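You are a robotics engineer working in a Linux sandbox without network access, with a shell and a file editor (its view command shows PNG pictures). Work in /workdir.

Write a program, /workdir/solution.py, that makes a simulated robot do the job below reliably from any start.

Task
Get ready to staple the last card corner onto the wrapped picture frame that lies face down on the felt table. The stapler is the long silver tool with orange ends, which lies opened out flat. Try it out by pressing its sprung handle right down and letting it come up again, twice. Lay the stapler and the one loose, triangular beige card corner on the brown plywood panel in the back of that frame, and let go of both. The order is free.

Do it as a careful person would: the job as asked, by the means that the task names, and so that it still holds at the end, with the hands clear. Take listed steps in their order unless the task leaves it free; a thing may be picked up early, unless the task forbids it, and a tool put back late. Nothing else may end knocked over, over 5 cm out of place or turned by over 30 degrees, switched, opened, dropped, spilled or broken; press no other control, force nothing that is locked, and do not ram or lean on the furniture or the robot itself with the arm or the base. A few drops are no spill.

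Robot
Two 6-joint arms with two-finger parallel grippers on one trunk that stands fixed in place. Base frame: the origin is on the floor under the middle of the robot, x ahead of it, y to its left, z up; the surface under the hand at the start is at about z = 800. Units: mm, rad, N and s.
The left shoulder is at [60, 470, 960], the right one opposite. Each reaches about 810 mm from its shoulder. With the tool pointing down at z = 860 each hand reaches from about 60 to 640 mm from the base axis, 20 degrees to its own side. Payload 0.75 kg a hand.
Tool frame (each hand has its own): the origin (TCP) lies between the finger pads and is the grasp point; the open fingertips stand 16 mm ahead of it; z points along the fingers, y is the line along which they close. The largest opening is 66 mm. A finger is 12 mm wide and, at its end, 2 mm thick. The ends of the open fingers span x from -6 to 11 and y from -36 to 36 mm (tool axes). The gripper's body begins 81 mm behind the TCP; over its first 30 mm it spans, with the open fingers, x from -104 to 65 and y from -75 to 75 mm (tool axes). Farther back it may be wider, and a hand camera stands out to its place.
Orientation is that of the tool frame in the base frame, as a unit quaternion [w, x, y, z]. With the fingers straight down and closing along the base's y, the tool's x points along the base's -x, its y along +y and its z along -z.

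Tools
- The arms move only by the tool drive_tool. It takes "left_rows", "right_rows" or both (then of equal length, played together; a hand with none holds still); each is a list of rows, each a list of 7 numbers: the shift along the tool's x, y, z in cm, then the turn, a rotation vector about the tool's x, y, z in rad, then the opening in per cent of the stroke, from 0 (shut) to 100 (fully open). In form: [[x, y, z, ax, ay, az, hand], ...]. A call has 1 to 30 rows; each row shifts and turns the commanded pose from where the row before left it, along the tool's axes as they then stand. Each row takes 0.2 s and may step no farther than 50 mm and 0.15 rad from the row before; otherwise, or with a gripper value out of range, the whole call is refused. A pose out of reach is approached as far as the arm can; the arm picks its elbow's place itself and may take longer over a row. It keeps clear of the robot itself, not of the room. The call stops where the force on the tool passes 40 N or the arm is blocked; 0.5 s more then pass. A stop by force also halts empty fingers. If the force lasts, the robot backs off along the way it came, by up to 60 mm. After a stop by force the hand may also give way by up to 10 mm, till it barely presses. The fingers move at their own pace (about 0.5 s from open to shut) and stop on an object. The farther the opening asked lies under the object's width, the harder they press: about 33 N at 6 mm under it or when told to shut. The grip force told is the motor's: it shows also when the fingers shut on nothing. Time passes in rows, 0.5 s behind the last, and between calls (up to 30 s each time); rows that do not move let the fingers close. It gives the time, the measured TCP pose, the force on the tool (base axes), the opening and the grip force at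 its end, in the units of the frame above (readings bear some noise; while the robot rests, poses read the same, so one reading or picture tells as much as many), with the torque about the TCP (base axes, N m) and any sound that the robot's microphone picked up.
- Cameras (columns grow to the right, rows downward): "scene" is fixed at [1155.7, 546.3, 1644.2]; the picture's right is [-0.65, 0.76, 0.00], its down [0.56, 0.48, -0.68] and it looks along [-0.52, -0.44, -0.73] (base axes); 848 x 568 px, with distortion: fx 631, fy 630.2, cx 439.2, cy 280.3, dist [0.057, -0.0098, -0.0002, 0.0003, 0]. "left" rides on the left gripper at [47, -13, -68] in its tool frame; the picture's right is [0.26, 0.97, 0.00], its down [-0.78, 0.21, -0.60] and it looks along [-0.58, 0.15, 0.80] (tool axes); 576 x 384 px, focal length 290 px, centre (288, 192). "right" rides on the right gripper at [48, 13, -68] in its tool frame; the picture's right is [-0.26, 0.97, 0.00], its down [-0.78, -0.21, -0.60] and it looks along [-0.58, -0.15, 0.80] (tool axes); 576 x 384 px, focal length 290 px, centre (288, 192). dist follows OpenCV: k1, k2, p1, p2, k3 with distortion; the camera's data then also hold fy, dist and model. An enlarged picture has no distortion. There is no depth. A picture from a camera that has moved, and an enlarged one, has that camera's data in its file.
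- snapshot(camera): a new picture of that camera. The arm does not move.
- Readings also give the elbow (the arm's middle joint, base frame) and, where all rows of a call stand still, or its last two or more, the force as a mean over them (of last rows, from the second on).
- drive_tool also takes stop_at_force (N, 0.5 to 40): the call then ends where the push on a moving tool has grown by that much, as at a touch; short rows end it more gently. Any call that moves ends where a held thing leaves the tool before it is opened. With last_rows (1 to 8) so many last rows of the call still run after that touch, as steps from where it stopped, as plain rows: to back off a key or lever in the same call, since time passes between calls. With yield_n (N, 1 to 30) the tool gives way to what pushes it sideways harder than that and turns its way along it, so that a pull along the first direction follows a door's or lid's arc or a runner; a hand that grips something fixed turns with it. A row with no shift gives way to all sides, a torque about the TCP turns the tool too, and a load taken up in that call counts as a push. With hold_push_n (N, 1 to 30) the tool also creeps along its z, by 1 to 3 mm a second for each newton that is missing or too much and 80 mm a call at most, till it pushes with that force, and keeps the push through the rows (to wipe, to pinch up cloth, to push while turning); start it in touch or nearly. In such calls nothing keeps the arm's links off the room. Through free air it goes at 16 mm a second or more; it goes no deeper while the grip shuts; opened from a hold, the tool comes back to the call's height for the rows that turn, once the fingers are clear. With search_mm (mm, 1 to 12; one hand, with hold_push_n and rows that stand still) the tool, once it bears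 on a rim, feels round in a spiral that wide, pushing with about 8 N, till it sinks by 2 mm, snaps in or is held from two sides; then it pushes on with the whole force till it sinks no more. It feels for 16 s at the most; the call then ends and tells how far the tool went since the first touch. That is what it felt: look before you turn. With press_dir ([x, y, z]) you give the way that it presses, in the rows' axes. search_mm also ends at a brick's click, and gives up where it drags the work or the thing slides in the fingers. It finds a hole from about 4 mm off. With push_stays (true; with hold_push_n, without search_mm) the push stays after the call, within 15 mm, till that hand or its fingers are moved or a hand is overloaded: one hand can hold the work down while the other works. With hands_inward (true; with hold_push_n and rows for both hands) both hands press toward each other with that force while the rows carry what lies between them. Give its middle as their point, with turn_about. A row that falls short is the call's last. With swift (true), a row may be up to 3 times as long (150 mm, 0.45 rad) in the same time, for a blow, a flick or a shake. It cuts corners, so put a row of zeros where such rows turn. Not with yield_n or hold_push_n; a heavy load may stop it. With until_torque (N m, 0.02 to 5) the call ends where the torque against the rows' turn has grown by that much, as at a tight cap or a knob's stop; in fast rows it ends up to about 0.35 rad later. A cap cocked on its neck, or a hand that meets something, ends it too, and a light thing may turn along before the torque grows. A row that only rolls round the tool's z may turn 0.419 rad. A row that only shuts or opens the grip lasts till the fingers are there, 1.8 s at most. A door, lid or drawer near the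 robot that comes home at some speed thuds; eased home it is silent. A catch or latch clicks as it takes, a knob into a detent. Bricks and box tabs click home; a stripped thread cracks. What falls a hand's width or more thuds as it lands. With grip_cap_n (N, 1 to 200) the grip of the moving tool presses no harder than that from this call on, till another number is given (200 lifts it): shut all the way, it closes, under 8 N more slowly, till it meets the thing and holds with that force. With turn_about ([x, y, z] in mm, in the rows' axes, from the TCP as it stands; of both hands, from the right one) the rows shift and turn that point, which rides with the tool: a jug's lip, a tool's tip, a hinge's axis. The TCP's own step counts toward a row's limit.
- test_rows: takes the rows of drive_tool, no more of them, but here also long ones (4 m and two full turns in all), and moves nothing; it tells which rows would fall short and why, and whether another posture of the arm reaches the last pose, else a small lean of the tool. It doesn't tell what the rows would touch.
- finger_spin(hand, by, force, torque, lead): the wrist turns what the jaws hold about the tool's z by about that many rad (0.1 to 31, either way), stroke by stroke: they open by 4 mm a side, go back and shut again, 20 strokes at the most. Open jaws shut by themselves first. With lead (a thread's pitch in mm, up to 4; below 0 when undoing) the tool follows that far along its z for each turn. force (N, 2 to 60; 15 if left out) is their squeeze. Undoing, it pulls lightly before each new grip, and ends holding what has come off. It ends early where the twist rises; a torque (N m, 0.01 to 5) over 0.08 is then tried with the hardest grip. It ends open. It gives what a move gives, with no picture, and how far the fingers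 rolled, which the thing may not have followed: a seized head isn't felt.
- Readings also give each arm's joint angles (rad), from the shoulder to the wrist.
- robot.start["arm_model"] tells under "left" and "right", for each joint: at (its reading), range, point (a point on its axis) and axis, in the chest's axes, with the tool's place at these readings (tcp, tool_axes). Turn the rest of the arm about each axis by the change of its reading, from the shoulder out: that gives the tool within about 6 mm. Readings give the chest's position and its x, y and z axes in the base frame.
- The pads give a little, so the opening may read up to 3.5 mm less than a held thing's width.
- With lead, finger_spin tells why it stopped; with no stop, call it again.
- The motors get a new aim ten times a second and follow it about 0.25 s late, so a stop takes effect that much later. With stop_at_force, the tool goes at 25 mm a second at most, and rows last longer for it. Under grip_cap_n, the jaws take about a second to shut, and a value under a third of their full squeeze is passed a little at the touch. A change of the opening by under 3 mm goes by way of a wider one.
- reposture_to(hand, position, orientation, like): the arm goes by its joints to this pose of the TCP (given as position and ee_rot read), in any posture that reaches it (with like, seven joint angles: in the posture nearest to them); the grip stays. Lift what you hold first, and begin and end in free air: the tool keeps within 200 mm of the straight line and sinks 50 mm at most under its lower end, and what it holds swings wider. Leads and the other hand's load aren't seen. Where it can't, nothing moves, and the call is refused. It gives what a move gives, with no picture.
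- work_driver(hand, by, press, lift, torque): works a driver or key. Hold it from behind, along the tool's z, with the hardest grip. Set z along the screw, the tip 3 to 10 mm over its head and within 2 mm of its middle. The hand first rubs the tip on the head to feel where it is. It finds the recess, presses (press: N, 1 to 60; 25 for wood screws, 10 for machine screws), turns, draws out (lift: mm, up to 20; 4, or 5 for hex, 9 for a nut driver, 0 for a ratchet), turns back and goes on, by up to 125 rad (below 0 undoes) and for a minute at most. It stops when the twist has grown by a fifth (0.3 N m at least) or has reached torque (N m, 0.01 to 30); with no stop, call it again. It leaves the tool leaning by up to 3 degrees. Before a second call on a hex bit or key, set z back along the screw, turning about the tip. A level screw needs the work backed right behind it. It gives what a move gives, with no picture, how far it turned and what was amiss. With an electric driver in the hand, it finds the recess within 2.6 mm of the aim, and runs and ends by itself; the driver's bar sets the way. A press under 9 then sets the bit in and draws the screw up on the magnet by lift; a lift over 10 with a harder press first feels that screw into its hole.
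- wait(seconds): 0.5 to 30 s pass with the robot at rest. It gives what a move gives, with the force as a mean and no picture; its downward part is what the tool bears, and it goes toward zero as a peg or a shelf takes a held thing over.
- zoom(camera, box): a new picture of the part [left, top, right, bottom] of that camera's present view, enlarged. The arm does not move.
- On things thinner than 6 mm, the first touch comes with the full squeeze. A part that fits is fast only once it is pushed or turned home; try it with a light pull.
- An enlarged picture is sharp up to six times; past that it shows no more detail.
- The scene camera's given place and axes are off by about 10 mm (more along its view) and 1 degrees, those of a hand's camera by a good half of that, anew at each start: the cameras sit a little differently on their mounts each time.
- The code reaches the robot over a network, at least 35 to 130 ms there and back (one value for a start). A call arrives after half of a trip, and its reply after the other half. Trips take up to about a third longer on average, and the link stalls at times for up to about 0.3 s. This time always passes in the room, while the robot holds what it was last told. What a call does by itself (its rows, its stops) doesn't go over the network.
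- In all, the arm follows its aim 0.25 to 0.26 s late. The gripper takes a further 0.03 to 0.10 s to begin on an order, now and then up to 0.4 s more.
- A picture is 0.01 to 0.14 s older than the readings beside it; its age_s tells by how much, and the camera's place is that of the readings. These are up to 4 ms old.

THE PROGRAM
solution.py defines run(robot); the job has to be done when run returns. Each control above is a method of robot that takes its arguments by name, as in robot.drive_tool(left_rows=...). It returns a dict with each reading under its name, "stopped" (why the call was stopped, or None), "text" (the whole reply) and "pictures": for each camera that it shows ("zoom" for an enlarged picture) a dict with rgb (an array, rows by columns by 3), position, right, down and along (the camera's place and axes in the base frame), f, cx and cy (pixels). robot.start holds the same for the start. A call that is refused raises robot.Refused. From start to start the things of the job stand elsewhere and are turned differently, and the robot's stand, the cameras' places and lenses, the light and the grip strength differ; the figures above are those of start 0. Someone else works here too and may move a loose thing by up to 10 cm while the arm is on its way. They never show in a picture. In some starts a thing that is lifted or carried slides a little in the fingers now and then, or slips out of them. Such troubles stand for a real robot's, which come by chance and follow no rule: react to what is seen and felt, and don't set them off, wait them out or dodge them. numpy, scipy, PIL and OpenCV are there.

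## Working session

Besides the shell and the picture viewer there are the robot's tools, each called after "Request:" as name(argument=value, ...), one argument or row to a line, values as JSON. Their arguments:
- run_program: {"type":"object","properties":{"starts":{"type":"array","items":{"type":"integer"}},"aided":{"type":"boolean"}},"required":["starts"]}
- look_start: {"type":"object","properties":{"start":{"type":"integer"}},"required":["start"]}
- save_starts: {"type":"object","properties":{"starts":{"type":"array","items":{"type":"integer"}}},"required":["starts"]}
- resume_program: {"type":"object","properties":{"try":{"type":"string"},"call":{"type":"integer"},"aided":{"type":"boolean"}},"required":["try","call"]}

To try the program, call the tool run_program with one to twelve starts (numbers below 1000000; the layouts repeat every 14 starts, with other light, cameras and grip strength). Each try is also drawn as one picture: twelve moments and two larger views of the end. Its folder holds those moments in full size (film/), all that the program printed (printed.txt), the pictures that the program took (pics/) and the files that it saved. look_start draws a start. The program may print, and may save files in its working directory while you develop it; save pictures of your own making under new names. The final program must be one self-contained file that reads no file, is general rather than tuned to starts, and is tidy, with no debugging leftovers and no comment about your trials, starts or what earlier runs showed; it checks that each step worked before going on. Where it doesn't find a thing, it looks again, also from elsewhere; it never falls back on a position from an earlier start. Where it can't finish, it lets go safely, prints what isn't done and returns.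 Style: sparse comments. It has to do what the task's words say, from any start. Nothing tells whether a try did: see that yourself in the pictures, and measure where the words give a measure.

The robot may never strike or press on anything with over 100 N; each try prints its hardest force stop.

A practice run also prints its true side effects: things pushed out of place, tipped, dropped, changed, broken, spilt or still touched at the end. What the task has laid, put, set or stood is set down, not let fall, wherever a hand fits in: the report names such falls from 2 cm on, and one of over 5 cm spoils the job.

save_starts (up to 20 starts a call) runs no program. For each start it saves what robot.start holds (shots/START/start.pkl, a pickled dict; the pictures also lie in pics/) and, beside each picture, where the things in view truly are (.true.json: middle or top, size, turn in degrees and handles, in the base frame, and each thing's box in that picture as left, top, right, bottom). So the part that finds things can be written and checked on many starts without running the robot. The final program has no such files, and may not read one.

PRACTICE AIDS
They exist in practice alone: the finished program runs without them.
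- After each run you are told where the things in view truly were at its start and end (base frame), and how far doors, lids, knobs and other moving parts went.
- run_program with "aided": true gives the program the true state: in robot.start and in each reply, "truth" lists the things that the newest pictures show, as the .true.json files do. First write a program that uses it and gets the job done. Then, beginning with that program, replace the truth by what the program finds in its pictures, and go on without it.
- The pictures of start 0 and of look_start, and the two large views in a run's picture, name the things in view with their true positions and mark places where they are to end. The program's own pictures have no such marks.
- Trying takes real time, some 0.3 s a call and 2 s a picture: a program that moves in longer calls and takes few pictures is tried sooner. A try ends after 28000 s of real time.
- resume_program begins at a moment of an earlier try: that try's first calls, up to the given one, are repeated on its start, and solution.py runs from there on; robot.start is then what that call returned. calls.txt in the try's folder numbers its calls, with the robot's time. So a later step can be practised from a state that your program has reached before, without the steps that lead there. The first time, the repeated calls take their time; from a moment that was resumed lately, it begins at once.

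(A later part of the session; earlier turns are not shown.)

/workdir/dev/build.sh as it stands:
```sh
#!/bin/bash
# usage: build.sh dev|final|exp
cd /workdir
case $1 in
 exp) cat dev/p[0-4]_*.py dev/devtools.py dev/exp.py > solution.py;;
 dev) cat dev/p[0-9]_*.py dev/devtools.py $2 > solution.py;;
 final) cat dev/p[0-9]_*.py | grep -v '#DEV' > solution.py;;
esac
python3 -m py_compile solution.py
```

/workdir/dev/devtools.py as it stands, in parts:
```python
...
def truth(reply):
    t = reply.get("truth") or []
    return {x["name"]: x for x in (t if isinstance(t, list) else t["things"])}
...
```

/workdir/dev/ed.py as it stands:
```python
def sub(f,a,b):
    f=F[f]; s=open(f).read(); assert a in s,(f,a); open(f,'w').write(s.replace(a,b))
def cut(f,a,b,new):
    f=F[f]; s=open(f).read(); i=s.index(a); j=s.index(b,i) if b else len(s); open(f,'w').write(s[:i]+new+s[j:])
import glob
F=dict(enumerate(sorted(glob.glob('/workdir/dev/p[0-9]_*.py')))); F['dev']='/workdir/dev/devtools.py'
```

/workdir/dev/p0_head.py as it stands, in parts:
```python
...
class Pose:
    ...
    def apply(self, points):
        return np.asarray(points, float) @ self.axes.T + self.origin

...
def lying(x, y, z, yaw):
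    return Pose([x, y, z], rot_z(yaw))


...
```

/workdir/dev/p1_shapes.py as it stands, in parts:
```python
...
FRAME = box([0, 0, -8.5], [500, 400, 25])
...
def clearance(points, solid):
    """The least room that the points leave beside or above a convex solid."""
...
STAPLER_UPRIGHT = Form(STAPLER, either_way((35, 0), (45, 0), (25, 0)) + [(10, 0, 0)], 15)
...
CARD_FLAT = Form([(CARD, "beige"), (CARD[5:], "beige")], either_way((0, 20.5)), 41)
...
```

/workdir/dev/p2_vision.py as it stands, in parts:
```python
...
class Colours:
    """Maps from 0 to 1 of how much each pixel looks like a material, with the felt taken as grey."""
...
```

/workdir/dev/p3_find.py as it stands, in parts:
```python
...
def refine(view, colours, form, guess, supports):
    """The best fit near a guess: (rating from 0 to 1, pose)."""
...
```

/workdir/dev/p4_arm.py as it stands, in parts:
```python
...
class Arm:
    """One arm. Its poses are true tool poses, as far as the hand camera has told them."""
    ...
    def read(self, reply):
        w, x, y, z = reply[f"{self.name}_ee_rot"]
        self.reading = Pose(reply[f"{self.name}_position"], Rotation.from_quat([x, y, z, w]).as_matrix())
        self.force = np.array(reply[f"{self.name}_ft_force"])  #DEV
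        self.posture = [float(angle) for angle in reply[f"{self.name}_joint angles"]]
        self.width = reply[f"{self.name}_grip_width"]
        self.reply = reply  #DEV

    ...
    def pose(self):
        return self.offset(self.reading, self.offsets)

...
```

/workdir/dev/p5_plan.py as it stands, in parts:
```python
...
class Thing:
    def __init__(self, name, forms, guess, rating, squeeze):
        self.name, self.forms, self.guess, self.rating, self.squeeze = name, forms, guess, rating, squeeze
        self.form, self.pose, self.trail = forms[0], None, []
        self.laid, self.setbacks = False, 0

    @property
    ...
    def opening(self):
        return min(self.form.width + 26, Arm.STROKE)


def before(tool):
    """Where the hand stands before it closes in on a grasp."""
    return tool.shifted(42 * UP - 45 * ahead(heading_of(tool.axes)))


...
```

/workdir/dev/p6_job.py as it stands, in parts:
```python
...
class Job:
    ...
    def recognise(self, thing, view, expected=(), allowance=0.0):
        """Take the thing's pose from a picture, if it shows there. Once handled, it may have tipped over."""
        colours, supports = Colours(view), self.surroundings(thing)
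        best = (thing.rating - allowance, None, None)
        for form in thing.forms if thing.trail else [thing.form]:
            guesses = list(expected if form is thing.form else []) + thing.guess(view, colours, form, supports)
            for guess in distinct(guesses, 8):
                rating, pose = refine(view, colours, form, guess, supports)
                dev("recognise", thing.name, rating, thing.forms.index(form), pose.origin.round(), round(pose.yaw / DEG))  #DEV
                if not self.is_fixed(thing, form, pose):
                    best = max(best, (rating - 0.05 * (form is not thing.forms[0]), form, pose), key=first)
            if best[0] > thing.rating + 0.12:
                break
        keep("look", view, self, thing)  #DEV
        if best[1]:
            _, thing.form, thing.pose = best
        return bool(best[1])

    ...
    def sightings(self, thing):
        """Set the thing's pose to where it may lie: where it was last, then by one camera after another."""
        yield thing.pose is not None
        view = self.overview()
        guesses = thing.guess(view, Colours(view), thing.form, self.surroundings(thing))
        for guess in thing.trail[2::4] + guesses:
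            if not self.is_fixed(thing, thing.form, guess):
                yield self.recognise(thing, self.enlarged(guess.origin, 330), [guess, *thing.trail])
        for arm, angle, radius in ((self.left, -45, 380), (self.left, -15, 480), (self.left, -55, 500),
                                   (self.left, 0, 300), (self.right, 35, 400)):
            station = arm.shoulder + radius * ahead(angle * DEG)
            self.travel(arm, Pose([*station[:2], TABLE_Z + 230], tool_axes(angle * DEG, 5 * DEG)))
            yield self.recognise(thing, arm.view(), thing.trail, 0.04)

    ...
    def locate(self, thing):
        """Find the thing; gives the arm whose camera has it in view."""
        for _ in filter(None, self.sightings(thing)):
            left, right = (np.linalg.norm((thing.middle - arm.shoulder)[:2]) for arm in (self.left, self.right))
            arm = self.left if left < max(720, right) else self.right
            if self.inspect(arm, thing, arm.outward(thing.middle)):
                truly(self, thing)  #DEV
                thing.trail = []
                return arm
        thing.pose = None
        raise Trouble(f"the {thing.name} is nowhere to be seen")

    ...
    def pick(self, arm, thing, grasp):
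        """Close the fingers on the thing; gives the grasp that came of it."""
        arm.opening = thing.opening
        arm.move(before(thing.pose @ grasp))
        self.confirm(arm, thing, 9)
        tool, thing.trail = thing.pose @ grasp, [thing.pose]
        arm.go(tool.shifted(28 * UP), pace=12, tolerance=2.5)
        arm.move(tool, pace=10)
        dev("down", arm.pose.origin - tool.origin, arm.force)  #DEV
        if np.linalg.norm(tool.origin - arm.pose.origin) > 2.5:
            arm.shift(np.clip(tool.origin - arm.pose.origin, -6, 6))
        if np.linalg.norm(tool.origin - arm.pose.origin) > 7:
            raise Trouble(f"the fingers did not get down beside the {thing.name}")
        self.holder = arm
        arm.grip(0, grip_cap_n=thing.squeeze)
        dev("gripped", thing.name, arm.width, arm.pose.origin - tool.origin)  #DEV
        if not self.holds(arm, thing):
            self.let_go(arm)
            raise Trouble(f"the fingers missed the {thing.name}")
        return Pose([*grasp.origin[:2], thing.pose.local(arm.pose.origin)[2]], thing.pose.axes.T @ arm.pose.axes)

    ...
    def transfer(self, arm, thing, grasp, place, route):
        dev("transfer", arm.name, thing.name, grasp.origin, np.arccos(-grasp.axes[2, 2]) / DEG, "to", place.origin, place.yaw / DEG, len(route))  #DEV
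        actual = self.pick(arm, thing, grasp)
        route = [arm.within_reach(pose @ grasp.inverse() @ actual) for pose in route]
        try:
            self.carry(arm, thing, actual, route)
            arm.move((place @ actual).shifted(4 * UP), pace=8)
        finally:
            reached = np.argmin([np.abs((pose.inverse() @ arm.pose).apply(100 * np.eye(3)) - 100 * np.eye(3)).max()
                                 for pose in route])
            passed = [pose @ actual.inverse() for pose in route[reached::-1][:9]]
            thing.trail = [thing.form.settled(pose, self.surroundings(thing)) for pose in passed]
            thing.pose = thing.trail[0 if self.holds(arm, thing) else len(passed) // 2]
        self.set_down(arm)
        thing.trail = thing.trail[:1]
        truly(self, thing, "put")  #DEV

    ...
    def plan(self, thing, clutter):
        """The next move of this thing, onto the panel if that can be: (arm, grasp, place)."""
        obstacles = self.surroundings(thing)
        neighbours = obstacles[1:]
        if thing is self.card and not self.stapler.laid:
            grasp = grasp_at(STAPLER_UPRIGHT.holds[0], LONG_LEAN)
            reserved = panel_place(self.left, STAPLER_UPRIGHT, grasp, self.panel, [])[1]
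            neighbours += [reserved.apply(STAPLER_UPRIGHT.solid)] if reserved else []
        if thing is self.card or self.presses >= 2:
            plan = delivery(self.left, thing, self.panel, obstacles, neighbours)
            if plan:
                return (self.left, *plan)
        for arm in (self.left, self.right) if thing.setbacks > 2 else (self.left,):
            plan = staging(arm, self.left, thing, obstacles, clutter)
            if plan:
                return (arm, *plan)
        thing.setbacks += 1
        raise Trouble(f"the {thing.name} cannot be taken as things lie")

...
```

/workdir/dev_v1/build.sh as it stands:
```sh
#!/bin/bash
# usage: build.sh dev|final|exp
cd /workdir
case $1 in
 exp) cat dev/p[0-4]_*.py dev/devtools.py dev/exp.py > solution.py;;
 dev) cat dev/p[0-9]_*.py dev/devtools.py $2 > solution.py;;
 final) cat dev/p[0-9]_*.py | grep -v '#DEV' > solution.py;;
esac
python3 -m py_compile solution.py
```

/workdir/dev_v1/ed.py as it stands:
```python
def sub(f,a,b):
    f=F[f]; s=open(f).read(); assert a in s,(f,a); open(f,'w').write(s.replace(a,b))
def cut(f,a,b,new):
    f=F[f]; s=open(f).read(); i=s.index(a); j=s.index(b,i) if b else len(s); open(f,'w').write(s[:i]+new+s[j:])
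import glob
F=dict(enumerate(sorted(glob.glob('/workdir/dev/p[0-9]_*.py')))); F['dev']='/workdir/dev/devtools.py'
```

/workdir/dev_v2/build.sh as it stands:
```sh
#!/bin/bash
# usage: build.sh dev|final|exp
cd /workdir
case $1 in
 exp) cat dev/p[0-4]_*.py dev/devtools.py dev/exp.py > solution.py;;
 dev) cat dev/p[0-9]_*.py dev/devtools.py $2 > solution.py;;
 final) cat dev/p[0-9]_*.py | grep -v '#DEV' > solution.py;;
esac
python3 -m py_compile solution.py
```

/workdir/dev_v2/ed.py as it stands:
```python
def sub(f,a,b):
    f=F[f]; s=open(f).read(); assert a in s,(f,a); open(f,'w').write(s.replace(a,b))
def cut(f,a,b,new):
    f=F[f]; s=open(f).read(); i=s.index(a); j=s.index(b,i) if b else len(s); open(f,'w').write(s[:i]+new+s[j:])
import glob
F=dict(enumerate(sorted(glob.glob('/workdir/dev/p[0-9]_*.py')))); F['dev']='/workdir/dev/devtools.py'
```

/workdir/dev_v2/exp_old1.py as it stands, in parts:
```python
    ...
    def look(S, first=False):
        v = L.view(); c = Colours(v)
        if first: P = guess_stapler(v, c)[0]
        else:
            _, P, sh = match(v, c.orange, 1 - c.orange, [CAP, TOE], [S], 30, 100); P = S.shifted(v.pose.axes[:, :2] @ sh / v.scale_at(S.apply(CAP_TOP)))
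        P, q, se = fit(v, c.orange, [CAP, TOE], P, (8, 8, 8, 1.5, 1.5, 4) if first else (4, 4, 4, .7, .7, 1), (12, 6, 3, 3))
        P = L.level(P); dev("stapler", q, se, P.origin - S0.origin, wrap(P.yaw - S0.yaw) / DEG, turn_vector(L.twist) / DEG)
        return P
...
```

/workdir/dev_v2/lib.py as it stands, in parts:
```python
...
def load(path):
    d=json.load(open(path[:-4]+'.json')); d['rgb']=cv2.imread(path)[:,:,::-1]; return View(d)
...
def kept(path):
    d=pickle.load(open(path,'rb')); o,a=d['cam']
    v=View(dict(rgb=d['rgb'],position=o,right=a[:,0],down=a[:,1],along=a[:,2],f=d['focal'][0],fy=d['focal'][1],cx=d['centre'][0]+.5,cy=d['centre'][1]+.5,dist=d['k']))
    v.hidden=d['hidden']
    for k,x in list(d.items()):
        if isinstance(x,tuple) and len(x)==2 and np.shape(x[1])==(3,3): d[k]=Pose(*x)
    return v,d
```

View /workdir/tmp/a.png

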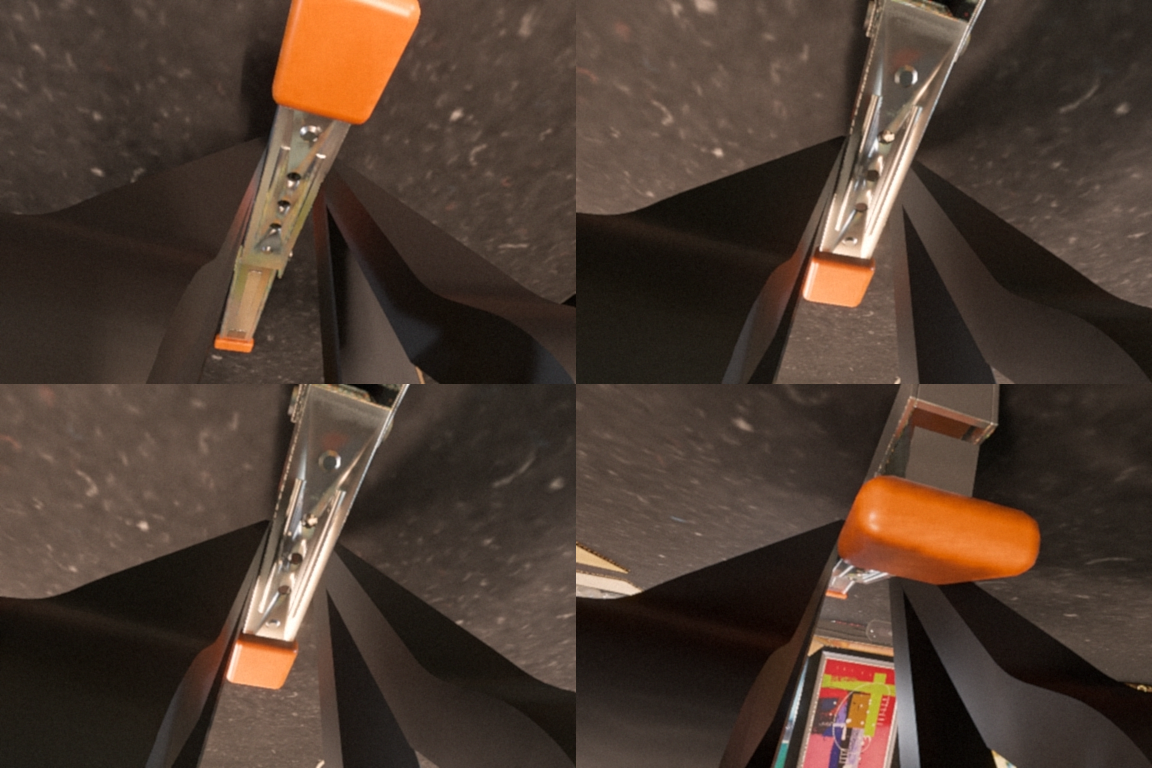

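```bash
cd /workdir && cat > tmp/probe.py <<'E'

def run(robot):
    def show(tag, r):
        t = truth(robot.snapshot(camera="scene"))
        s = t.get("stapler", {})
        print(tag, r["time"], np.round(r["left_position"]), r["left_grip_width"], r["left_gripper_force"], r["stopped"],
              np.round(t.get("stapler handle", {}).get("pivot", [0])), s.get("tilt"), t.get("stapler base", {}).get("now"), t.get("stapler handle", {}).get("now"))
    for i in range(5):
        show("up", robot.drive_tool(left_rows=[[0, 0, -1.1, 0, 0, 0, 0]]))
    for i in range(5):
        show("rest", robot.drive_tool(left_rows=[[0, 0, 0, 0, 0, 0, 0]]))
E
dev/build.sh dev tmp/probe.py
```

```text
(no output)
```

Request:
resume_program(
  try="020_start103",
  call=42,
  aided=true,
)

```text
start 103: the program ran to its end; ended at 85 s after 20 calls; force stops 0; side effects: stapler was let fall 2 cm into its place; picture: runs/021_start103/film.png
truly, at the start (base frame, mm): stapler handle middle [382.0, 24.0, 822.0], turned to -0.0 degrees (shut 0.0, open 8.0); stapler middle [382.0, 43.0, 805.0], turned -92.0 degrees; frame back top [860.0, 335.0, 821.0], turned -73.0 degrees; card corner middle [297.0, 186.0, 813.0], turned -44.0 degrees; stapler base middle [386.0, 138.0, 802.0], turned to 0.0 degrees (shut 170.0, open 0.0); screwdriver shaft middle [578.0, 240.0, 811.0], turned 3.0 degrees; cardboard strip middle [549.0, -115.0, 801.0], turned -90.0 degrees; screwdriver middle [579.0, 186.0, 812.0], turned 3.0 degrees
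truly, at the end (base frame, mm): stapler handle middle [379.0, 22.0, 822.0], turned to -0.0 degrees (shut 0.0, open 8.0); stapler middle [379.0, 41.0, 805.0], turned -92.0 degrees; frame back top [860.0, 335.0, 821.0], turned -73.0 degrees; card corner middle [297.0, 186.0, 813.0], turned -44.0 degrees; stapler base middle [382.0, 137.0, 802.0], turned to 0.0 degrees (shut 170.0, open 0.0); cardboard strip middle [549.0, -115.0, 801.0], turned -90.0 degrees; screwdriver middle [579.0, 186.0, 812.0], turned 3.0 degrees; screwdriver shaft middle [578.0, 240.0, 811.0], turned 3.0 degrees; hanging cord middle [522.0, -317.0, 802.0]; wood screw middle [596.0, -398.0, 806.0], turned 25.0 degrees; cardboard strip middle [720.0, -43.0, 801.0], turned -90.0 degrees; picture hanger middle [580.0, -249.0, 807.0], turned 30.0 degrees; wood screw middle [602.0, -377.0, 806.0], turned -50.0 degrees; screw tin middle [608.0, -392.0, 807.0], turned -90.0 degrees; wood screw middle [613.0, -380.0, 806.0], turned 102.0 degrees; picture hanger middle [591.0, -307.0, 807.0], turned -15.0 degrees
truly, parts that move: stapler handle turns from 0 (shut) to 8 (open) degrees: -0 at the start, -0 to 8 on the way, -0 at the end; stapler base turns from 170 (shut) to 0 (open) degrees: 0 at the start, 0 to 0.3 on the way, 0 at the end
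up 76.4 [379.  39. 825.] 15.2 30.9 None [383.  82. 812.] 1 0.1 -0.0
up 77.4 [378.  40. 829.] 15.2 31.3 None [382.  83. 816.] 2 0.1 -0.0
up 78.3 [377.  41. 840.] 15.2 30.4 None [381.  84. 827.] 2 0.1 -0.0
up 79.3 [377.  41. 850.] 16.8 0.6 None [380.  80. 808.] 0 0.0 -0.0
up 80.4 [378.  40. 862.] 0.0 18.4 stopped in row 1 (left hand): the held thing left the tool; the commanded pose is now the measured one [380.  80. 808.] 0 0.0 -0.0
rest 81.4 [378.  40. 862.] 0.0 18.1 None [380.  80. 808.] 0 0.0 -0.0
rest 82.3 [378.  40. 861.] 0.0 18.0 None [380.  80. 808.] 0 0.0 -0.0
rest 83.2 [378.  40. 861.] 0.0 18.3 None [380.  80. 808.] 0 0.0 -0.0
rest 84.2 [378.  40. 861.] 0.0 18.1 None [380.  80. 808.] 0 0.0 -0.0
rest 85.1 [378.  40. 861.] 0.0 18.6 None [380.  80. 808.] 0 0.0 -0.0
```

```bash
cd /workdir && cp -r dev dev_v3 && cat > tmp/e.py <<'E'
exec(open('/workdir/dev/ed.py').read())
sub(5,'''        self.form, self.pose, self.trail = forms[0], None, []
        self.laid, self.setbacks = False, 0
''','''        self.form, self.pose = forms[0], None
        self.trail = []   # where it was last seen closely, or where the hand may have left it
        self.handled, self.laid, self.setbacks = False, False, 0
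''')
sub(5,'''        return min(self.form.width + 26, Arm.STROKE)
''','''        return min(self.form.width + 26, Arm.STROKE)

    def credit(self, form, pose):
        """A fit counts for more right on the thing's trail, and for less far from it or tipped over."""
        gap = min((np.abs(pose.apply(form.solid) - was.apply(form.solid)).max() for was in self.trail), default=50)
        return np.interp(gap, (15, 30, 200, 280), (1.25, 1, 1, 0.75)) * (1 if form is self.forms[0] else 0.9)
''')
sub(6,"for form in thing.forms if thing.trail else [thing.form]:","for form in thing.forms if thing.handled else [thing.form]:")
sub(6,"(rating - 0.05 * (form is not thing.forms[0]), form, pose)","(rating * thing.credit(form, pose), form, pose)")
sub(6,"if best[0] > thing.rating + 0.12:","if best[0] > thing.rating + 0.25:")
sub(6,"thing.trail[2::4] + guesses","thing.trail[::4] + guesses")
sub(6,'''        for _ in filter(None, self.sightings(thing)):
''','''        believed = thing.form, thing.pose
        for _ in filter(None, self.sightings(thing)):
''')
sub(6,'''                thing.trail = []
                return arm
        thing.pose = None
''','''                thing.trail, thing.handled = [thing.pose], False
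                return arm
        thing.form, thing.pose = believed
''')
sub(6,'''        tool, thing.trail = thing.pose @ grasp, [thing.pose]
''','''        tool, thing.trail, thing.handled = thing.pose @ grasp, [thing.pose], True
''')
sub(6,'''        actual = self.pick(arm, thing, grasp)
''','''        actual, thing.setbacks = self.pick(arm, thing, grasp), 0
''')
sub(6,'''        for arm in (self.left, self.right) if thing.setbacks > 2 else (self.left,):
''','''        is_crowded = any(clearance(thing.pose.apply(thing.form.foot), solid) < 70 for solid in obstacles[1:])
        for arm in (self.left,) if is_crowded and thing.setbacks <= 2 else (self.left, self.right):
''')
E
python3 tmp/e.py; cat > tmp/t4.py <<'E'
exec(open('/workdir/dev/lib.py').read())
rng=np.random.default_rng(0)
R={'card':[], 'stapler':[]}; T={'card corner':[], 'stapler':[]}
for f in sorted(glob.glob('runs/0[12][0-9]_*/v*look.pkl')):
    d=pickle.load(open(f,'rb'))
    if not d.get('pose') or not d.get('panel') or d['cam'][0][2]>1300 or d['pose'][0][0]<700: continue
    v,d=kept(f); c=Colours(v); sup=[d['panel'].apply(FRAME)]
    form=STAPLER_UPRIGHT if d['thing']=='stapler' else CARD_FLAT
    r,p=refine(v,c,form,d['pose'],sup)
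    gap=np.abs(p.apply(form.solid)-d['pose'].apply(form.solid)).max()
    T[d['thing']].append((round(float(r),2),round(float(gap)),f[5:-9]))
    if d['thing']=='stapler' and rng.random()<0.6:
        for k in range(2):
            g=d['panel']@lying(rng.uniform(-130,-100),rng.uniform(-40,15),0,rng.uniform(0,6.3))
            R['card'].append(refine(v,c,CARD_FLAT,g,sup)[0])
        g=d['panel']@lying(-60,rng.uniform(-60,20),0,np.pi)
        R['stapler'].append(refine(v,c,STAPLER_UPRIGHT,g,sup)[0])
for k in R: print('false',k,len(R[k]),np.percentile(R[k],[50,90,99,100])*100)
for k in T: print('true',k,len(T[k]),sorted(T[k])[:26], np.percentile([t[1] for t in T[k]],[50,75,90]))
E
timeout 560 python3 tmp/t4.py
```

```text
false card 90 [ 5.3 17.2 42.5 42.8]
false stapler 45 [ 2.   5.8 19.2 27.9]
true card corner 117 [(0.0, 6, '014_start1/v038'), (0.0, 6, '014_start1/v039'), (0.0, 6, '014_start1/v132'), (0.0, 6, '014_start1/v133'), (0.0, 6, '020_start107/v025'), (0.0, 6, '020_start107/v029'), (0.0, 6, '020_start107/v044'), (0.16, 21, '012_start14/v023'), (0.2, 10, '014_start1/v040'), (0.38, 19, '014_start7/v138'), (0.39, 8, '014_start7/v034'), (0.39, 18, '014_start7/v073'), (0.44, 14, '014_start7/v122'), (0.44, 18, '014_start7/v057'), (0.44, 24, '014_start1/v136'), (0.46, 12, '020_start107/v047'), (0.47, 11, '020_start107/v032'), (0.47, 17, '014_start1/v131'), (0.54, 4, '020_start107/v043'), (0.56, 4, '020_start107/v028'), (0.56, 5, '015_start42/v019'), (0.57, 6, '020_start107/v018'), (0.6, 3, '015_start42/v028'), (0.61, 0, '015_start42/v030'), (0.61, 1, '017_start7/v028'), (0.61, 4, '013_start11/v019')] [ 4.  6. 10.]
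true stapler 80 [(0.31, 43, '016_start3/v011'), (0.44, 7, '015_start30/v017'), (0.45, 1, '012_start14/v022'), (0.45, 2, '015_start30/v023'), (0.48, 11, '012_start14/v021'), (0.49, 5, '015_start43/v016'), (0.5, 0, '013_start15/v028'), (0.5, 0, '013_start22/v024'), (0.5, 1, '012_start24/v039'), (0.51, 2, '015_start34/v027'), (0.51, 5, '015_start31/v012'), (0.51, 7, '020_start101/v012'), (0.51, 9, '012_start24/v038'), (0.51, 10, '020_start100/v018'), (0.51, 11, '013_start14/v028'), (0.51, 12, '013_start22/v017'), (0.52, 0, '013_start14/v029'), (0.52, 1, '015_start43/v023'), (0.52, 5, '014_start9/v016'), (0.52, 5, '016_start12/v022'), (0.52, 7, '020_start102/v013'), (0.52, 8, '015_start35/v016'), (0.53, 0, '019_start54/v023'), (0.53, 1, '014_start9/v026'), (0.53, 2, '015_start35/v023'), (0.53, 5, '012_start23/v016')] [ 5.  7. 10.]
```

```bash
cd /workdir && dev/build.sh dev && python3 -c "import ast;ast.parse(open('solution.py').read())" && grep -c '' solution.py
```

```text
1440
```

Request:
run_program(
  starts=[108,109,110,111,112,113,114,115,116,117,118,119],
)

```text
start 108: the program ran to its end; ended at 298 s after 144 calls; force stops 0; side effects: none; picture: runs/022_start108/film.png
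truly, at the start (base frame, mm): stapler handle middle [493.0, -6.0, 822.0], turned to -0.0 degrees (shut 0.0, open 8.0); stapler middle [484.0, 11.0, 805.0], turned -63.0 degrees; frame back top [860.0, 285.0, 821.0], turned -73.0 degrees; card corner middle [337.0, 63.0, 813.0], turned 115.0 degrees; stapler base middle [442.0, 96.0, 802.0], turned to 0.0 degrees (shut 170.0, open 0.0); screwdriver shaft middle [578.0, 190.0, 811.0], turned 3.0 degrees; screwdriver middle [579.0, 136.0, 812.0], turned 3.0 degrees; cardboard strip middle [549.0, -165.0, 801.0], turned -90.0 degrees
truly, at the end (base frame, mm): stapler handle middle [719.0, 332.0, 843.0], turned to -0.0 degrees (shut 0.0, open 8.0); stapler middle [737.0, 338.0, 826.0], turned -163.0 degrees; frame back top [860.0, 285.0, 821.0], turned -73.0 degrees; card corner middle [734.0, 248.0, 835.0], turned -152.0 degrees; hanging cord middle [522.0, -367.0, 802.0]; wood screw middle [596.0, -448.0, 806.0], turned 25.0 degrees; wood screw middle [602.0, -427.0, 806.0], turned -50.0 degrees; screw tin middle [608.0, -442.0, 807.0], turned -90.0 degrees; picture hanger middle [591.0, -357.0, 807.0], turned -15.0 degrees; wood screw middle [613.0, -430.0, 806.0], turned 102.0 degrees; wood screw middle [620.0, -460.0, 806.0], turned -179.0 degrees; picture hanger middle [580.0, -299.0, 807.0], turned 30.0 degrees; screwdriver shaft middle [578.0, 190.0, 811.0], turned 3.0 degrees; cardboard strip middle [549.0, -165.0, 801.0], turned -90.0 degrees
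truly, parts that move: stapler handle turns from 0 (shut) to 8 (open) degrees: -0 at the start, -0 to 8 on the way, -0 at the end; stapler base turns from 170 (shut) to 0 (open) degrees: 0 at the start, 0 to 0.6 on the way, -0 at the end
Looking again, since the left arm was stopped: stopped in row 10 (left hand): the held thing left the tool; the commanded pose is now the measured one.
Looking again, since the left arm was stopped: stopped in row 9 (left hand): the held thing left the tool; the commanded pose is now the measured one.
Looking again, since the left arm was stopped: stopped in row 9 (left hand): the held thing left the tool; the commanded pose is now the measured one.

start 109: the program ran to its end; ended at 167 s after 85 calls; force stops 0; side effects: none; picture: runs/022_start109/film.png
truly, at the start (base frame, mm): stapler handle middle [421.0, 235.0, 822.0], turned to -0.0 degrees (shut 0.0, open 8.0); stapler middle [409.0, 221.0, 805.0], turned 49.0 degrees; frame back top [860.0, 285.0, 821.0], turned -73.0 degrees; card corner middle [372.0, -12.0, 813.0], turned -53.0 degrees; stapler base middle [346.0, 150.0, 802.0], turned to 0.0 degrees (shut 170.0, open 0.0); screwdriver middle [579.0, 136.0, 812.0], turned 3.0 degrees; cardboard strip middle [549.0, -165.0, 801.0], turned -90.0 degrees; screwdriver shaft middle [578.0, 191.0, 811.0], turned 3.0 degrees; cardboard strip middle [720.0, -93.0, 801.0], turned -90.0 degrees; hanging cord middle [522.0, -367.0, 802.0]
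truly, at the end (base frame, mm): stapler handle middle [717.0, 333.0, 843.0], turned to -0.0 degrees (shut 0.0, open 8.0); stapler middle [735.0, 338.0, 826.0], turned -164.0 degrees; frame back top [860.0, 285.0, 821.0], turned -73.0 degrees; card corner middle [741.0, 271.0, 835.0], turned 14.0 degrees; hanging cord middle [522.0, -367.0, 802.0]; wood screw middle [596.0, -448.0, 806.0], turned 25.0 degrees; screw tin middle [608.0, -442.0, 807.0], turned -90.0 degrees; screwdriver shaft middle [578.0, 191.0, 811.0], turned 3.0 degrees; cardboard strip middle [549.0, -165.0, 801.0], turned -90.0 degrees
truly, parts that move: stapler handle turns from 0 (shut) to 8 (open) degrees: -0 at the start, -0 to 8 on the way, -0 at the end; stapler base turns from 170 (shut) to 0 (open) degrees: 0 at the start, 0 to 1.1 on the way, -0 at the end
Looking again, since the stapler is not where it was.

start 110: the program ran to its end; ended at 228 s after 112 calls; force stops 0; side effects: none; picture: runs/022_start110/film.png
truly, at the start (base frame, mm): stapler handle middle [366.0, 104.0, 822.0], turned to -0.0 degrees (shut 0.0, open 8.0); stapler middle [376.0, 120.0, 805.0], turned -120.0 degrees; frame back top [860.0, 285.0, 821.0], turned -73.0 degrees; card corner middle [337.0, -12.0, 813.0], turned 166.0 degrees; stapler base middle [423.0, 203.0, 802.0], turned to 0.0 degrees (shut 170.0, open 0.0); cardboard strip middle [549.0, -165.0, 801.0], turned -90.0 degrees; screwdriver middle [579.0, 136.0, 812.0], turned 3.0 degrees; screwdriver shaft middle [578.0, 190.0, 811.0], turned 3.0 degrees
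truly, at the end (base frame, mm): stapler handle middle [711.0, 336.0, 843.0], turned to -0.0 degrees (shut 0.0, open 8.0); stapler middle [729.0, 340.0, 826.0], turned -167.0 degrees; frame back top [860.0, 285.0, 821.0], turned -73.0 degrees; card corner middle [734.0, 273.0, 835.0], turned 15.0 degrees; hanging cord middle [522.0, -367.0, 802.0]; wood screw middle [596.0, -448.0, 806.0], turned 25.0 degrees; wood screw middle [602.0, -427.0, 806.0], turned -50.0 degrees; screw tin middle [608.0, -442.0, 807.0], turned -90.0 degrees; wood screw middle [613.0, -430.0, 806.0], turned 102.0 degrees; picture hanger middle [591.0, -357.0, 807.0], turned -15.0 degrees; screwdriver shaft middle [578.0, 190.0, 811.0], turned 3.0 degrees; cardboard strip middle [549.0, -165.0, 801.0], turned -90.0 degrees
truly, parts that move: stapler handle turns from 0 (shut) to 8 (open) degrees: -0 at the start, -0 to 8 on the way, -0 at the end; stapler base turns from 170 (shut) to 0 (open) degrees: 0 at the start, 0 to 0.6 on the way, -0 at the end
Looking again, since the stapler is not where it was.

start 111: the program ran to its end; ended at 179 s after 96 calls; force stops 0; side effects: none; picture: runs/022_start111/film.png
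truly, at the start (base frame, mm): stapler handle middle [347.0, 115.0, 822.0], turned to -0.0 degrees (shut 0.0, open 8.0); stapler middle [365.0, 114.0, 805.0], turned 176.0 degrees; frame back top [860.0, 285.0, 821.0], turned -73.0 degrees; card corner middle [402.0, 40.0, 813.0], turned 53.0 degrees; stapler base middle [460.0, 107.0, 802.0], turned to 0.0 degrees (shut 170.0, open 0.0); cardboard strip middle [549.0, -165.0, 801.0], turned -90.0 degrees; screwdriver shaft middle [578.0, 190.0, 811.0], turned 3.0 degrees; screwdriver middle [579.0, 136.0, 812.0], turned 3.0 degrees
truly, at the end (base frame, mm): stapler handle middle [703.0, 326.0, 843.0], turned to -0.0 degrees (shut 0.0, open 8.0); stapler middle [721.0, 331.0, 826.0], turned -162.0 degrees; frame back top [860.0, 285.0, 821.0], turned -73.0 degrees; card corner middle [739.0, 260.0, 835.0], turned 18.0 degrees; hanging cord middle [522.0, -367.0, 802.0]; wood screw middle [596.0, -448.0, 806.0], turned 25.0 degrees; wood screw middle [602.0, -427.0, 806.0], turned -50.0 degrees; screw tin middle [608.0, -442.0, 807.0], turned -90.0 degrees; picture hanger middle [591.0, -357.0, 807.0], turned -15.0 degrees; wood screw middle [613.0, -430.0, 806.0], turned 102.0 degrees; picture hanger middle [580.0, -299.0, 807.0], turned 30.0 degrees; screwdriver shaft middle [578.0, 190.0, 811.0], turned 3.0 degrees; cardboard strip middle [549.0, -165.0, 801.0], turned -90.0 degrees
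truly, parts that move: stapler handle turns from 0 (shut) to 8 (open) degrees: -0 at the start, -0 to 8 on the way, -0 at the end; stapler base turns from 170 (shut) to 0 (open) degrees: 0 at the start, 0 to 0.2 on the way, -0 at the end
Looking again, since the left arm was stopped: stopped in row 10 (left hand): the held thing left the tool; the commanded pose is now the measured one.

start 112: the program ran to its end; ended at 192 s after 101 calls; force stops 0; side effects: none; picture: runs/022_start112/film.png
truly, at the start (base frame, mm): stapler handle middle [402.0, -29.0, 822.0], turned to -0.0 degrees (shut 0.0, open 8.0); stapler middle [420.0, -23.0, 805.0], turned -163.0 degrees; frame back top [860.0, 285.0, 821.0], turned -73.0 degrees; card corner middle [358.0, 145.0, 813.0], turned 39.0 degrees; stapler base middle [511.0, 4.0, 802.0], turned to 0.0 degrees (shut 170.0, open 0.0); screwdriver shaft middle [578.0, 190.0, 811.0], turned 3.0 degrees; cardboard strip middle [549.0, -165.0, 801.0], turned -90.0 degrees; screwdriver middle [579.0, 136.0, 812.0], turned 3.0 degrees; picture hanger middle [580.0, -299.0, 807.0], turned 30.0 degrees; cardboard strip middle [720.0, -93.0, 801.0], turned -90.0 degrees; hanging cord middle [522.0, -367.0, 802.0]; picture hanger middle [591.0, -357.0, 807.0], turned -15.0 degrees
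truly, at the end (base frame, mm): stapler handle middle [714.0, 335.0, 843.0], turned to -0.0 degrees (shut 0.0, open 8.0); stapler middle [732.0, 340.0, 826.0], turned -163.0 degrees; frame back top [860.0, 285.0, 821.0], turned -73.0 degrees; card corner middle [738.0, 275.0, 835.0], turned 15.0 degrees; hanging cord middle [522.0, -367.0, 802.0]; wood screw middle [596.0, -448.0, 806.0], turned 25.0 degrees; wood screw middle [602.0, -427.0, 806.0], turned -50.0 degrees; screw tin middle [608.0, -442.0, 807.0], turned -90.0 degrees; picture hanger middle [591.0, -357.0, 807.0], turned -15.0 degrees; wood screw middle [613.0, -430.0, 806.0], turned 102.0 degrees; wood screw middle [620.0, -460.0, 806.0], turned -179.0 degrees; picture hanger middle [580.0, -299.0, 807.0], turned 30.0 degrees; screwdriver shaft middle [578.0, 190.0, 811.0], turned 3.0 degrees; cardboard strip middle [549.0, -165.0, 801.0], turned -90.0 degrees
truly, parts that move: stapler handle turns from 0 (shut) to 8 (open) degrees: -0 at the start, -0 to 8 on the way, -0 at the end; stapler base turns from 170 (shut) to 0 (open) degrees: 0 at the start, 0 to 0.6 on the way, -0 at the end

start 113: the program ran to its end; ended at 160 s after 78 calls; force stops 0; side effects: none; picture: runs/022_start113/film.png
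truly, at the start (base frame, mm): stapler handle middle [374.0, 139.0, 822.0], turned to -0.0 degrees (shut 0.0, open 8.0); stapler middle [391.0, 148.0, 805.0], turned -154.0 degrees; frame back top [860.0, 285.0, 821.0], turned -73.0 degrees; card corner middle [327.0, -37.0, 813.0], turned 121.0 degrees; cardboard strip middle [549.0, -165.0, 801.0], turned -90.0 degrees; stapler base middle [477.0, 190.0, 802.0], turned to 0.0 degrees (shut 170.0, open 0.0); screwdriver shaft middle [578.0, 190.0, 811.0], turned 3.0 degrees; screwdriver middle [579.0, 136.0, 812.0], turned 3.0 degrees; picture hanger middle [580.0, -299.0, 807.0], turned 30.0 degrees; hanging cord middle [522.0, -367.0, 802.0]; cardboard strip middle [720.0, -93.0, 801.0], turned -90.0 degrees; picture hanger middle [591.0, -357.0, 807.0], turned -15.0 degrees
truly, at the end (base frame, mm): stapler handle middle [711.0, 334.0, 843.0], turned to -0.0 degrees (shut 0.0, open 8.0); stapler middle [729.0, 339.0, 826.0], turned -163.0 degrees; frame back top [860.0, 285.0, 821.0], turned -73.0 degrees; card corner middle [737.0, 256.0, 835.0], turned -157.0 degrees; hanging cord middle [522.0, -367.0, 802.0]; wood screw middle [596.0, -448.0, 806.0], turned 25.0 degrees; wood screw middle [602.0, -427.0, 806.0], turned -50.0 degrees; screw tin middle [608.0, -442.0, 807.0], turned -90.0 degrees; picture hanger middle [591.0, -357.0, 807.0], turned -15.0 degrees; wood screw middle [613.0, -430.0, 806.0], turned 102.0 degrees; picture hanger middle [580.0, -299.0, 807.0], turned 30.0 degrees; screwdriver shaft middle [578.0, 190.0, 811.0], turned 3.0 degrees; cardboard strip middle [549.0, -165.0, 801.0], turned -90.0 degrees
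truly, parts that move: stapler handle turns from 0 (shut) to 8 (open) degrees: -0 at the start, -0 to 8 on the way, -0 at the end; stapler base turns from 170 (shut) to 0 (open) degrees: 0 at the start, 0 to 0.3 on the way, -0 at the end

start 114: the program ran to its end; ended at 199 s after 98 calls; force stops 0; side effects: none; picture: runs/022_start114/film.png
truly, at the start (base frame, mm): stapler handle middle [446.0, 52.0, 822.0], turned to -0.0 degrees (shut 0.0, open 8.0); stapler middle [447.0, 71.0, 805.0], turned -93.0 degrees; frame back top [860.0, 285.0, 821.0], turned -73.0 degrees; card corner middle [380.0, 96.0, 813.0], turned 172.0 degrees; stapler base middle [452.0, 166.0, 802.0], turned to 0.0 degrees (shut 170.0, open 0.0); cardboard strip middle [549.0, -165.0, 801.0], turned -90.0 degrees; screwdriver middle [579.0, 136.0, 812.0], turned 3.0 degrees; screwdriver shaft middle [578.0, 190.0, 811.0], turned 3.0 degrees; picture hanger middle [580.0, -299.0, 807.0], turned 30.0 degrees; cardboard strip middle [720.0, -93.0, 801.0], turned -90.0 degrees; hanging cord middle [522.0, -367.0, 802.0]
truly, at the end (base frame, mm): stapler handle middle [710.0, 336.0, 843.0], turned to -0.0 degrees (shut 0.0, open 8.0); stapler middle [728.0, 341.0, 826.0], turned -163.0 degrees; frame back top [860.0, 285.0, 821.0], turned -73.0 degrees; card corner middle [723.0, 259.0, 835.0], turned -157.0 degrees; hanging cord middle [522.0, -367.0, 802.0]; wood screw middle [596.0, -448.0, 806.0], turned 25.0 degrees; screw tin middle [608.0, -442.0, 807.0], turned -90.0 degrees; picture hanger middle [591.0, -357.0, 807.0], turned -15.0 degrees; wood screw middle [613.0, -430.0, 806.0], turned 102.0 degrees; screwdriver shaft middle [578.0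, 190.0, 811.0], turned 3.0 degrees; cardboard strip middle [549.0, -165.0, 801.0], turned -90.0 degrees
truly, parts that move: stapler handle turns from 0 (shut) to 8 (open) degrees: -0 at the start, -0 to 8 on the way, -0 at the end; stapler base turns from 170 (shut) to 0 (open) degrees: 0 at the start, 0 to 0.3 on the way, -0 at the end

start 115: the program ran to its end; ended at 489 s after 233 calls; force stops 0; side effects: none; picture: runs/022_start115/film.png
truly, at the start (base frame, mm): stapler handle middle [408.0, 92.0, 822.0], turned to -0.0 degrees (shut 0.0, open 8.0); stapler middle [422.0, 80.0, 805.0], turned 137.0 degrees; frame back top [860.0, 285.0, 821.0], turned -73.0 degrees; card corner middle [312.0, 29.0, 813.0], turned 170.0 degrees; stapler base middle [491.0, 14.0, 802.0], turned to 0.0 degrees (shut 170.0, open 0.0); screwdriver shaft middle [578.0, 190.0, 811.0], turned 3.0 degrees; screwdriver middle [579.0, 136.0, 812.0], turned 3.0 degrees; cardboard strip middle [549.0, -165.0, 801.0], turned -90.0 degrees; picture hanger middle [580.0, -299.0, 807.0], turned 30.0 degrees
truly, at the end (base frame, mm): stapler handle middle [699.0, 343.0, 843.0], turned to -0.0 degrees (shut 0.0, open 8.0); stapler middle [717.0, 348.0, 826.0], turned -167.0 degrees; frame back top [860.0, 285.0, 821.0], turned -73.0 degrees; card corner middle [695.0, 280.0, 835.0], turned 17.0 degrees; hanging cord middle [522.0, -367.0, 802.0]; wood screw middle [596.0, -448.0, 806.0], turned 25.0 degrees; wood screw middle [602.0, -427.0, 806.0], turned -50.0 degrees; screw tin middle [608.0, -442.0, 807.0], turned -90.0 degrees; picture hanger middle [591.0, -357.0, 807.0], turned -15.0 degrees; wood screw middle [613.0, -430.0, 806.0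], turned 102.0 degrees; wood screw middle [620.0, -460.0, 806.0], turned -179.0 degrees; picture hanger middle [580.0, -299.0, 807.0], turned 30.0 degrees; screwdriver shaft middle [578.0, 190.0, 811.0], turned 3.0 degrees; cardboard strip middle [549.0, -165.0, 801.0], turned -90.0 degrees
truly, parts that move: stapler handle turns from 0 (shut) to 8 (open) degrees: -0 at the start, -0 to 8 on the way, -0 at the end; stapler base turns from 170 (shut) to 0 (open) degrees: 0 at the start, 0 to 0.5 on the way, 0 at the end
Looking again, since the left arm was stopped: stopped in row 7 (left hand): the held thing left the tool; the commanded pose is now the measured one.
Looking again, since the fingers did not get down beside the card corner.
Looking again, since the fingers did not get down beside the card corner.
Looking again, since the fingers did not get down beside the card corner.
Looking again, since the fingers did not get down beside the card corner.
Looking again, since the fingers did not get down beside the card corner.
Looking again, since the fingers did not get down beside the card corner.
Looking again, since the card corner cannot be taken as things lie.
Looking again, since the card corner cannot be taken as things lie.
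Looking again, since the card corner cannot be taken as things lie.
Looking again, since the card corner cannot be taken as things lie.
Looking again, since the card corner cannot be taken as things lie.
Looking again, since the card corner cannot be taken as things lie.
Looking again, since the card corner cannot be taken as things lie.
Looking again, since the card corner cannot be taken as things lie.
Not done: the card corner was not seen lying on the panel.

start 116: the program ran to its end; ended at 172 s after 87 calls; force stops 0; side effects: none; picture: runs/022_start116/film.png
truly, at the start (base frame, mm): stapler handle middle [401.0, -45.0, 822.0], turned to -0.0 degrees (shut 0.0, open 8.0); stapler middle [419.0, -41.0, 805.0], turned -168.0 degrees; frame back top [860.0, 285.0, 821.0], turned -73.0 degrees; card corner middle [267.0, -26.0, 813.0], turned -177.0 degrees; stapler base middle [512.0, -22.0, 802.0], turned to 0.0 degrees (shut 170.0, open 0.0); cardboard strip middle [549.0, -165.0, 801.0], turned -90.0 degrees; screwdriver shaft middle [578.0, 191.0, 811.0], turned 3.0 degrees; screwdriver middle [579.0, 136.0, 812.0], turned 3.0 degrees; picture hanger middle [580.0, -299.0, 807.0], turned 30.0 degrees; hanging cord middle [522.0, -367.0, 802.0]; picture hanger middle [591.0, -357.0, 807.0], turned -15.0 degrees; cardboard strip middle [720.0, -93.0, 801.0], turned -90.0 degrees
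truly, at the end (base frame, mm): stapler handle middle [712.0, 335.0, 843.0], turned to -0.0 degrees (shut 0.0, open 8.0); stapler middle [730.0, 340.0, 826.0], turned -163.0 degrees; frame back top [860.0, 285.0, 821.0], turned -73.0 degrees; card corner middle [732.0, 254.0, 835.0], turned -158.0 degrees; hanging cord middle [522.0, -367.0, 802.0]; wood screw middle [596.0, -448.0, 806.0], turned 25.0 degrees; wood screw middle [602.0, -427.0, 806.0], turned -50.0 degrees; screw tin middle [608.0, -442.0, 807.0], turned -90.0 degrees; picture hanger middle [591.0, -357.0, 807.0], turned -15.0 degrees; wood screw middle [613.0, -430.0, 806.0], turned 102.0 degrees; picture hanger middle [580.0, -299.0, 807.0], turned 30.0 degrees; screwdriver shaft middle [578.0, 191.0, 811.0], turned 3.0 degrees; cardboard strip middle [549.0, -165.0, 801.0], turned -90.0 degrees
truly, parts that move: stapler handle turns from 0 (shut) to 8 (open) degrees: -0 at the start, -0 to 8 on the way, -0 at the end; stapler base turns from 170 (shut) to 0 (open) degrees: 0 at the start, 0 to 1.2 on the way, -0 at the end

start 117: the program ran to its end; ended at 196 s after 99 calls; force stops 0; side effects: none; picture: runs/022_start117/film.png
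truly, at the start (base frame, mm): stapler handle middle [382.0, 24.0, 822.0], turned to -0.0 degrees (shut 0.0, open 8.0); stapler middle [382.0, 43.0, 805.0], turned -92.0 degrees; frame back top [860.0, 335.0, 821.0], turned -73.0 degrees; card corner middle [297.0, 186.0, 813.0], turned -44.0 degrees; stapler base middle [386.0, 138.0, 802.0], turned to 0.0 degrees (shut 170.0, open 0.0); cardboard strip middle [549.0, -115.0, 801.0], turned -90.0 degrees; screwdriver middle [579.0, 186.0, 812.0], turned 3.0 degrees; picture hanger middle [580.0, -249.0, 807.0], turned 30.0 degrees; screwdriver shaft middle [578.0, 240.0, 811.0], turned 3.0 degrees; hanging cord middle [522.0, -317.0, 802.0]; cardboard strip middle [720.0, -43.0, 801.0], turned -90.0 degrees; picture hanger middle [591.0, -307.0, 807.0], turned -15.0 degrees
truly, at the end (base frame, mm): stapler handle middle [718.0, 382.0, 843.0], turned to -0.0 degrees (shut 0.0, open 8.0); stapler middle [736.0, 387.0, 826.0], turned -165.0 degrees; frame back top [860.0, 335.0, 821.0], turned -73.0 degrees; card corner middle [750.0, 309.0, 835.0], turned 13.0 degrees; hanging cord middle [522.0, -317.0, 802.0]; screw tin middle [608.0, -392.0, 807.0], turned -90.0 degrees; wood screw middle [613.0, -380.0, 806.0], turned 102.0 degrees; picture hanger middle [591.0, -307.0, 807.0], turned -15.0 degrees; screwdriver shaft middle [578.0, 240.0, 811.0], turned 3.0 degrees; picture hanger middle [580.0, -249.0, 807.0], turned 30.0 degrees; screwdriver middle [579.0, 186.0, 812.0], turned 3.0 degrees
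truly, parts that move: stapler handle turns from 0 (shut) to 8 (open) degrees: -0 at the start, -0 to 8 on the way, -0 at the end; stapler base turns from 170 (shut) to 0 (open) degrees: 0 at the start, 0 to 1.1 on the way, -0 at the end

start 118: the program ran to its end; ended at 235 s after 115 calls; force stops 0; side effects: none; picture: runs/022_start118/film.png
truly, at the start (base frame, mm): stapler handle middle [503.0, -53.0, 822.0], turned to -0.0 degrees (shut 0.0, open 8.0); stapler middle [486.0, -44.0, 805.0], turned -26.0 degrees; frame back top [860.0, 285.0, 821.0], turned -73.0 degrees; card corner middle [269.0, 199.0, 813.0], turned 1.0 degrees; stapler base middle [400.0, -2.0, 802.0], turned to 0.0 degrees (shut 170.0, open 0.0); cardboard strip middle [549.0, -165.0, 801.0], turned -90.0 degrees; screwdriver shaft middle [578.0, 190.0, 811.0], turned 3.0 degrees; screwdriver middle [579.0, 136.0, 812.0], turned 3.0 degrees; picture hanger middle [580.0, -299.0, 807.0], turned 30.0 degrees; hanging cord middle [522.0, -367.0, 802.0]
truly, at the end (base frame, mm): stapler handle middle [717.0, 330.0, 843.0], turned to -0.0 degrees (shut 0.0, open 8.0); stapler middle [735.0, 336.0, 826.0], turned -162.0 degrees; frame back top [860.0, 285.0, 821.0], turned -73.0 degrees; card corner middle [744.0, 259.0, 835.0], turned 17.0 degrees; hanging cord middle [522.0, -367.0, 802.0]; wood screw middle [596.0, -448.0, 806.0], turned 25.0 degrees; wood screw middle [602.0, -427.0, 806.0], turned -50.0 degrees; screw tin middle [608.0, -442.0, 807.0], turned -90.0 degrees; picture hanger middle [591.0, -357.0, 807.0], turned -15.0 degrees; wood screw middle [613.0, -430.0, 806.0], turned 102.0 degrees; screwdriver shaft middle [578.0, 190.0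, 811.0], turned 3.0 degrees; cardboard strip middle [549.0, -165.0, 801.0], turned -90.0 degrees
truly, parts that move: stapler handle turns from 0 (shut) to 8 (open) degrees: -0 at the start, -0 to 8 on the way, -0 at the end; stapler base turns from 170 (shut) to 0 (open) degrees: 0 at the start, 0 to 0.3 on the way, -0 at the end

start 119: the program ran to its end; ended at 212 s after 105 calls; force stops 0; side effects: none; picture: runs/022_start119/film.png
truly, at the start (base frame, mm): stapler handle middle [481.0, -29.0, 822.0], turned to -0.0 degrees (shut 0.0, open 8.0); stapler middle [465.0, -19.0, 805.0], turned -32.0 degrees; frame back top [860.0, 285.0, 821.0], turned -73.0 degrees; card corner middle [339.0, -34.0, 813.0], turned -44.0 degrees; stapler base middle [384.0, 32.0, 802.0], turned to 0.0 degrees (shut 170.0, open 0.0); cardboard strip middle [549.0, -165.0, 801.0], turned -90.0 degrees; screwdriver shaft middle [578.0, 190.0, 811.0], turned 3.0 degrees; screwdriver middle [579.0, 136.0, 812.0], turned 3.0 degrees; picture hanger middle [580.0, -299.0, 807.0], turned 30.0 degrees; hanging cord middle [522.0, -367.0, 802.0]; picture hanger middle [591.0, -357.0, 807.0], turned -15.0 degrees; cardboard strip middle [720.0, -93.0, 801.0], turned -90.0 degrees
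truly, at the end (base frame, mm): stapler handle middle [716.0, 330.0, 843.0], turned to -0.0 degrees (shut 0.0, open 8.0); stapler middle [734.0, 336.0, 826.0], turned -163.0 degrees; frame back top [860.0, 285.0, 821.0], turned -73.0 degrees; card corner middle [739.0, 265.0, 835.0], turned 16.0 degrees; hanging cord middle [522.0, -367.0, 802.0]; wood screw middle [602.0, -427.0, 806.0], turned -50.0 degrees; screw tin middle [608.0, -442.0, 807.0], turned -90.0 degrees; picture hanger middle [591.0, -357.0, 807.0], turned -15.0 degrees; wood screw middle [613.0, -430.0, 806.0], turned 102.0 degrees; picture hanger middle [580.0, -299.0, 807.0], turned 30.0 degrees; screwdriver shaft middle [578.0, 190.0, 811.0], turned 3.0 degrees; cardboard strip middle [549.0, -165.0, 801.0], turned -90.0 degrees
truly, parts that move: stapler handle turns from 0 (shut) to 8 (open) degrees: -0 at the start, -0 to 8 on the way, -0 at the end; stapler base turns from 170 (shut) to 0 (open) degrees: 0 at the start, 0 to 1.4 on the way, -0 at the end
Looking again, since the stapler is not where it was.
```

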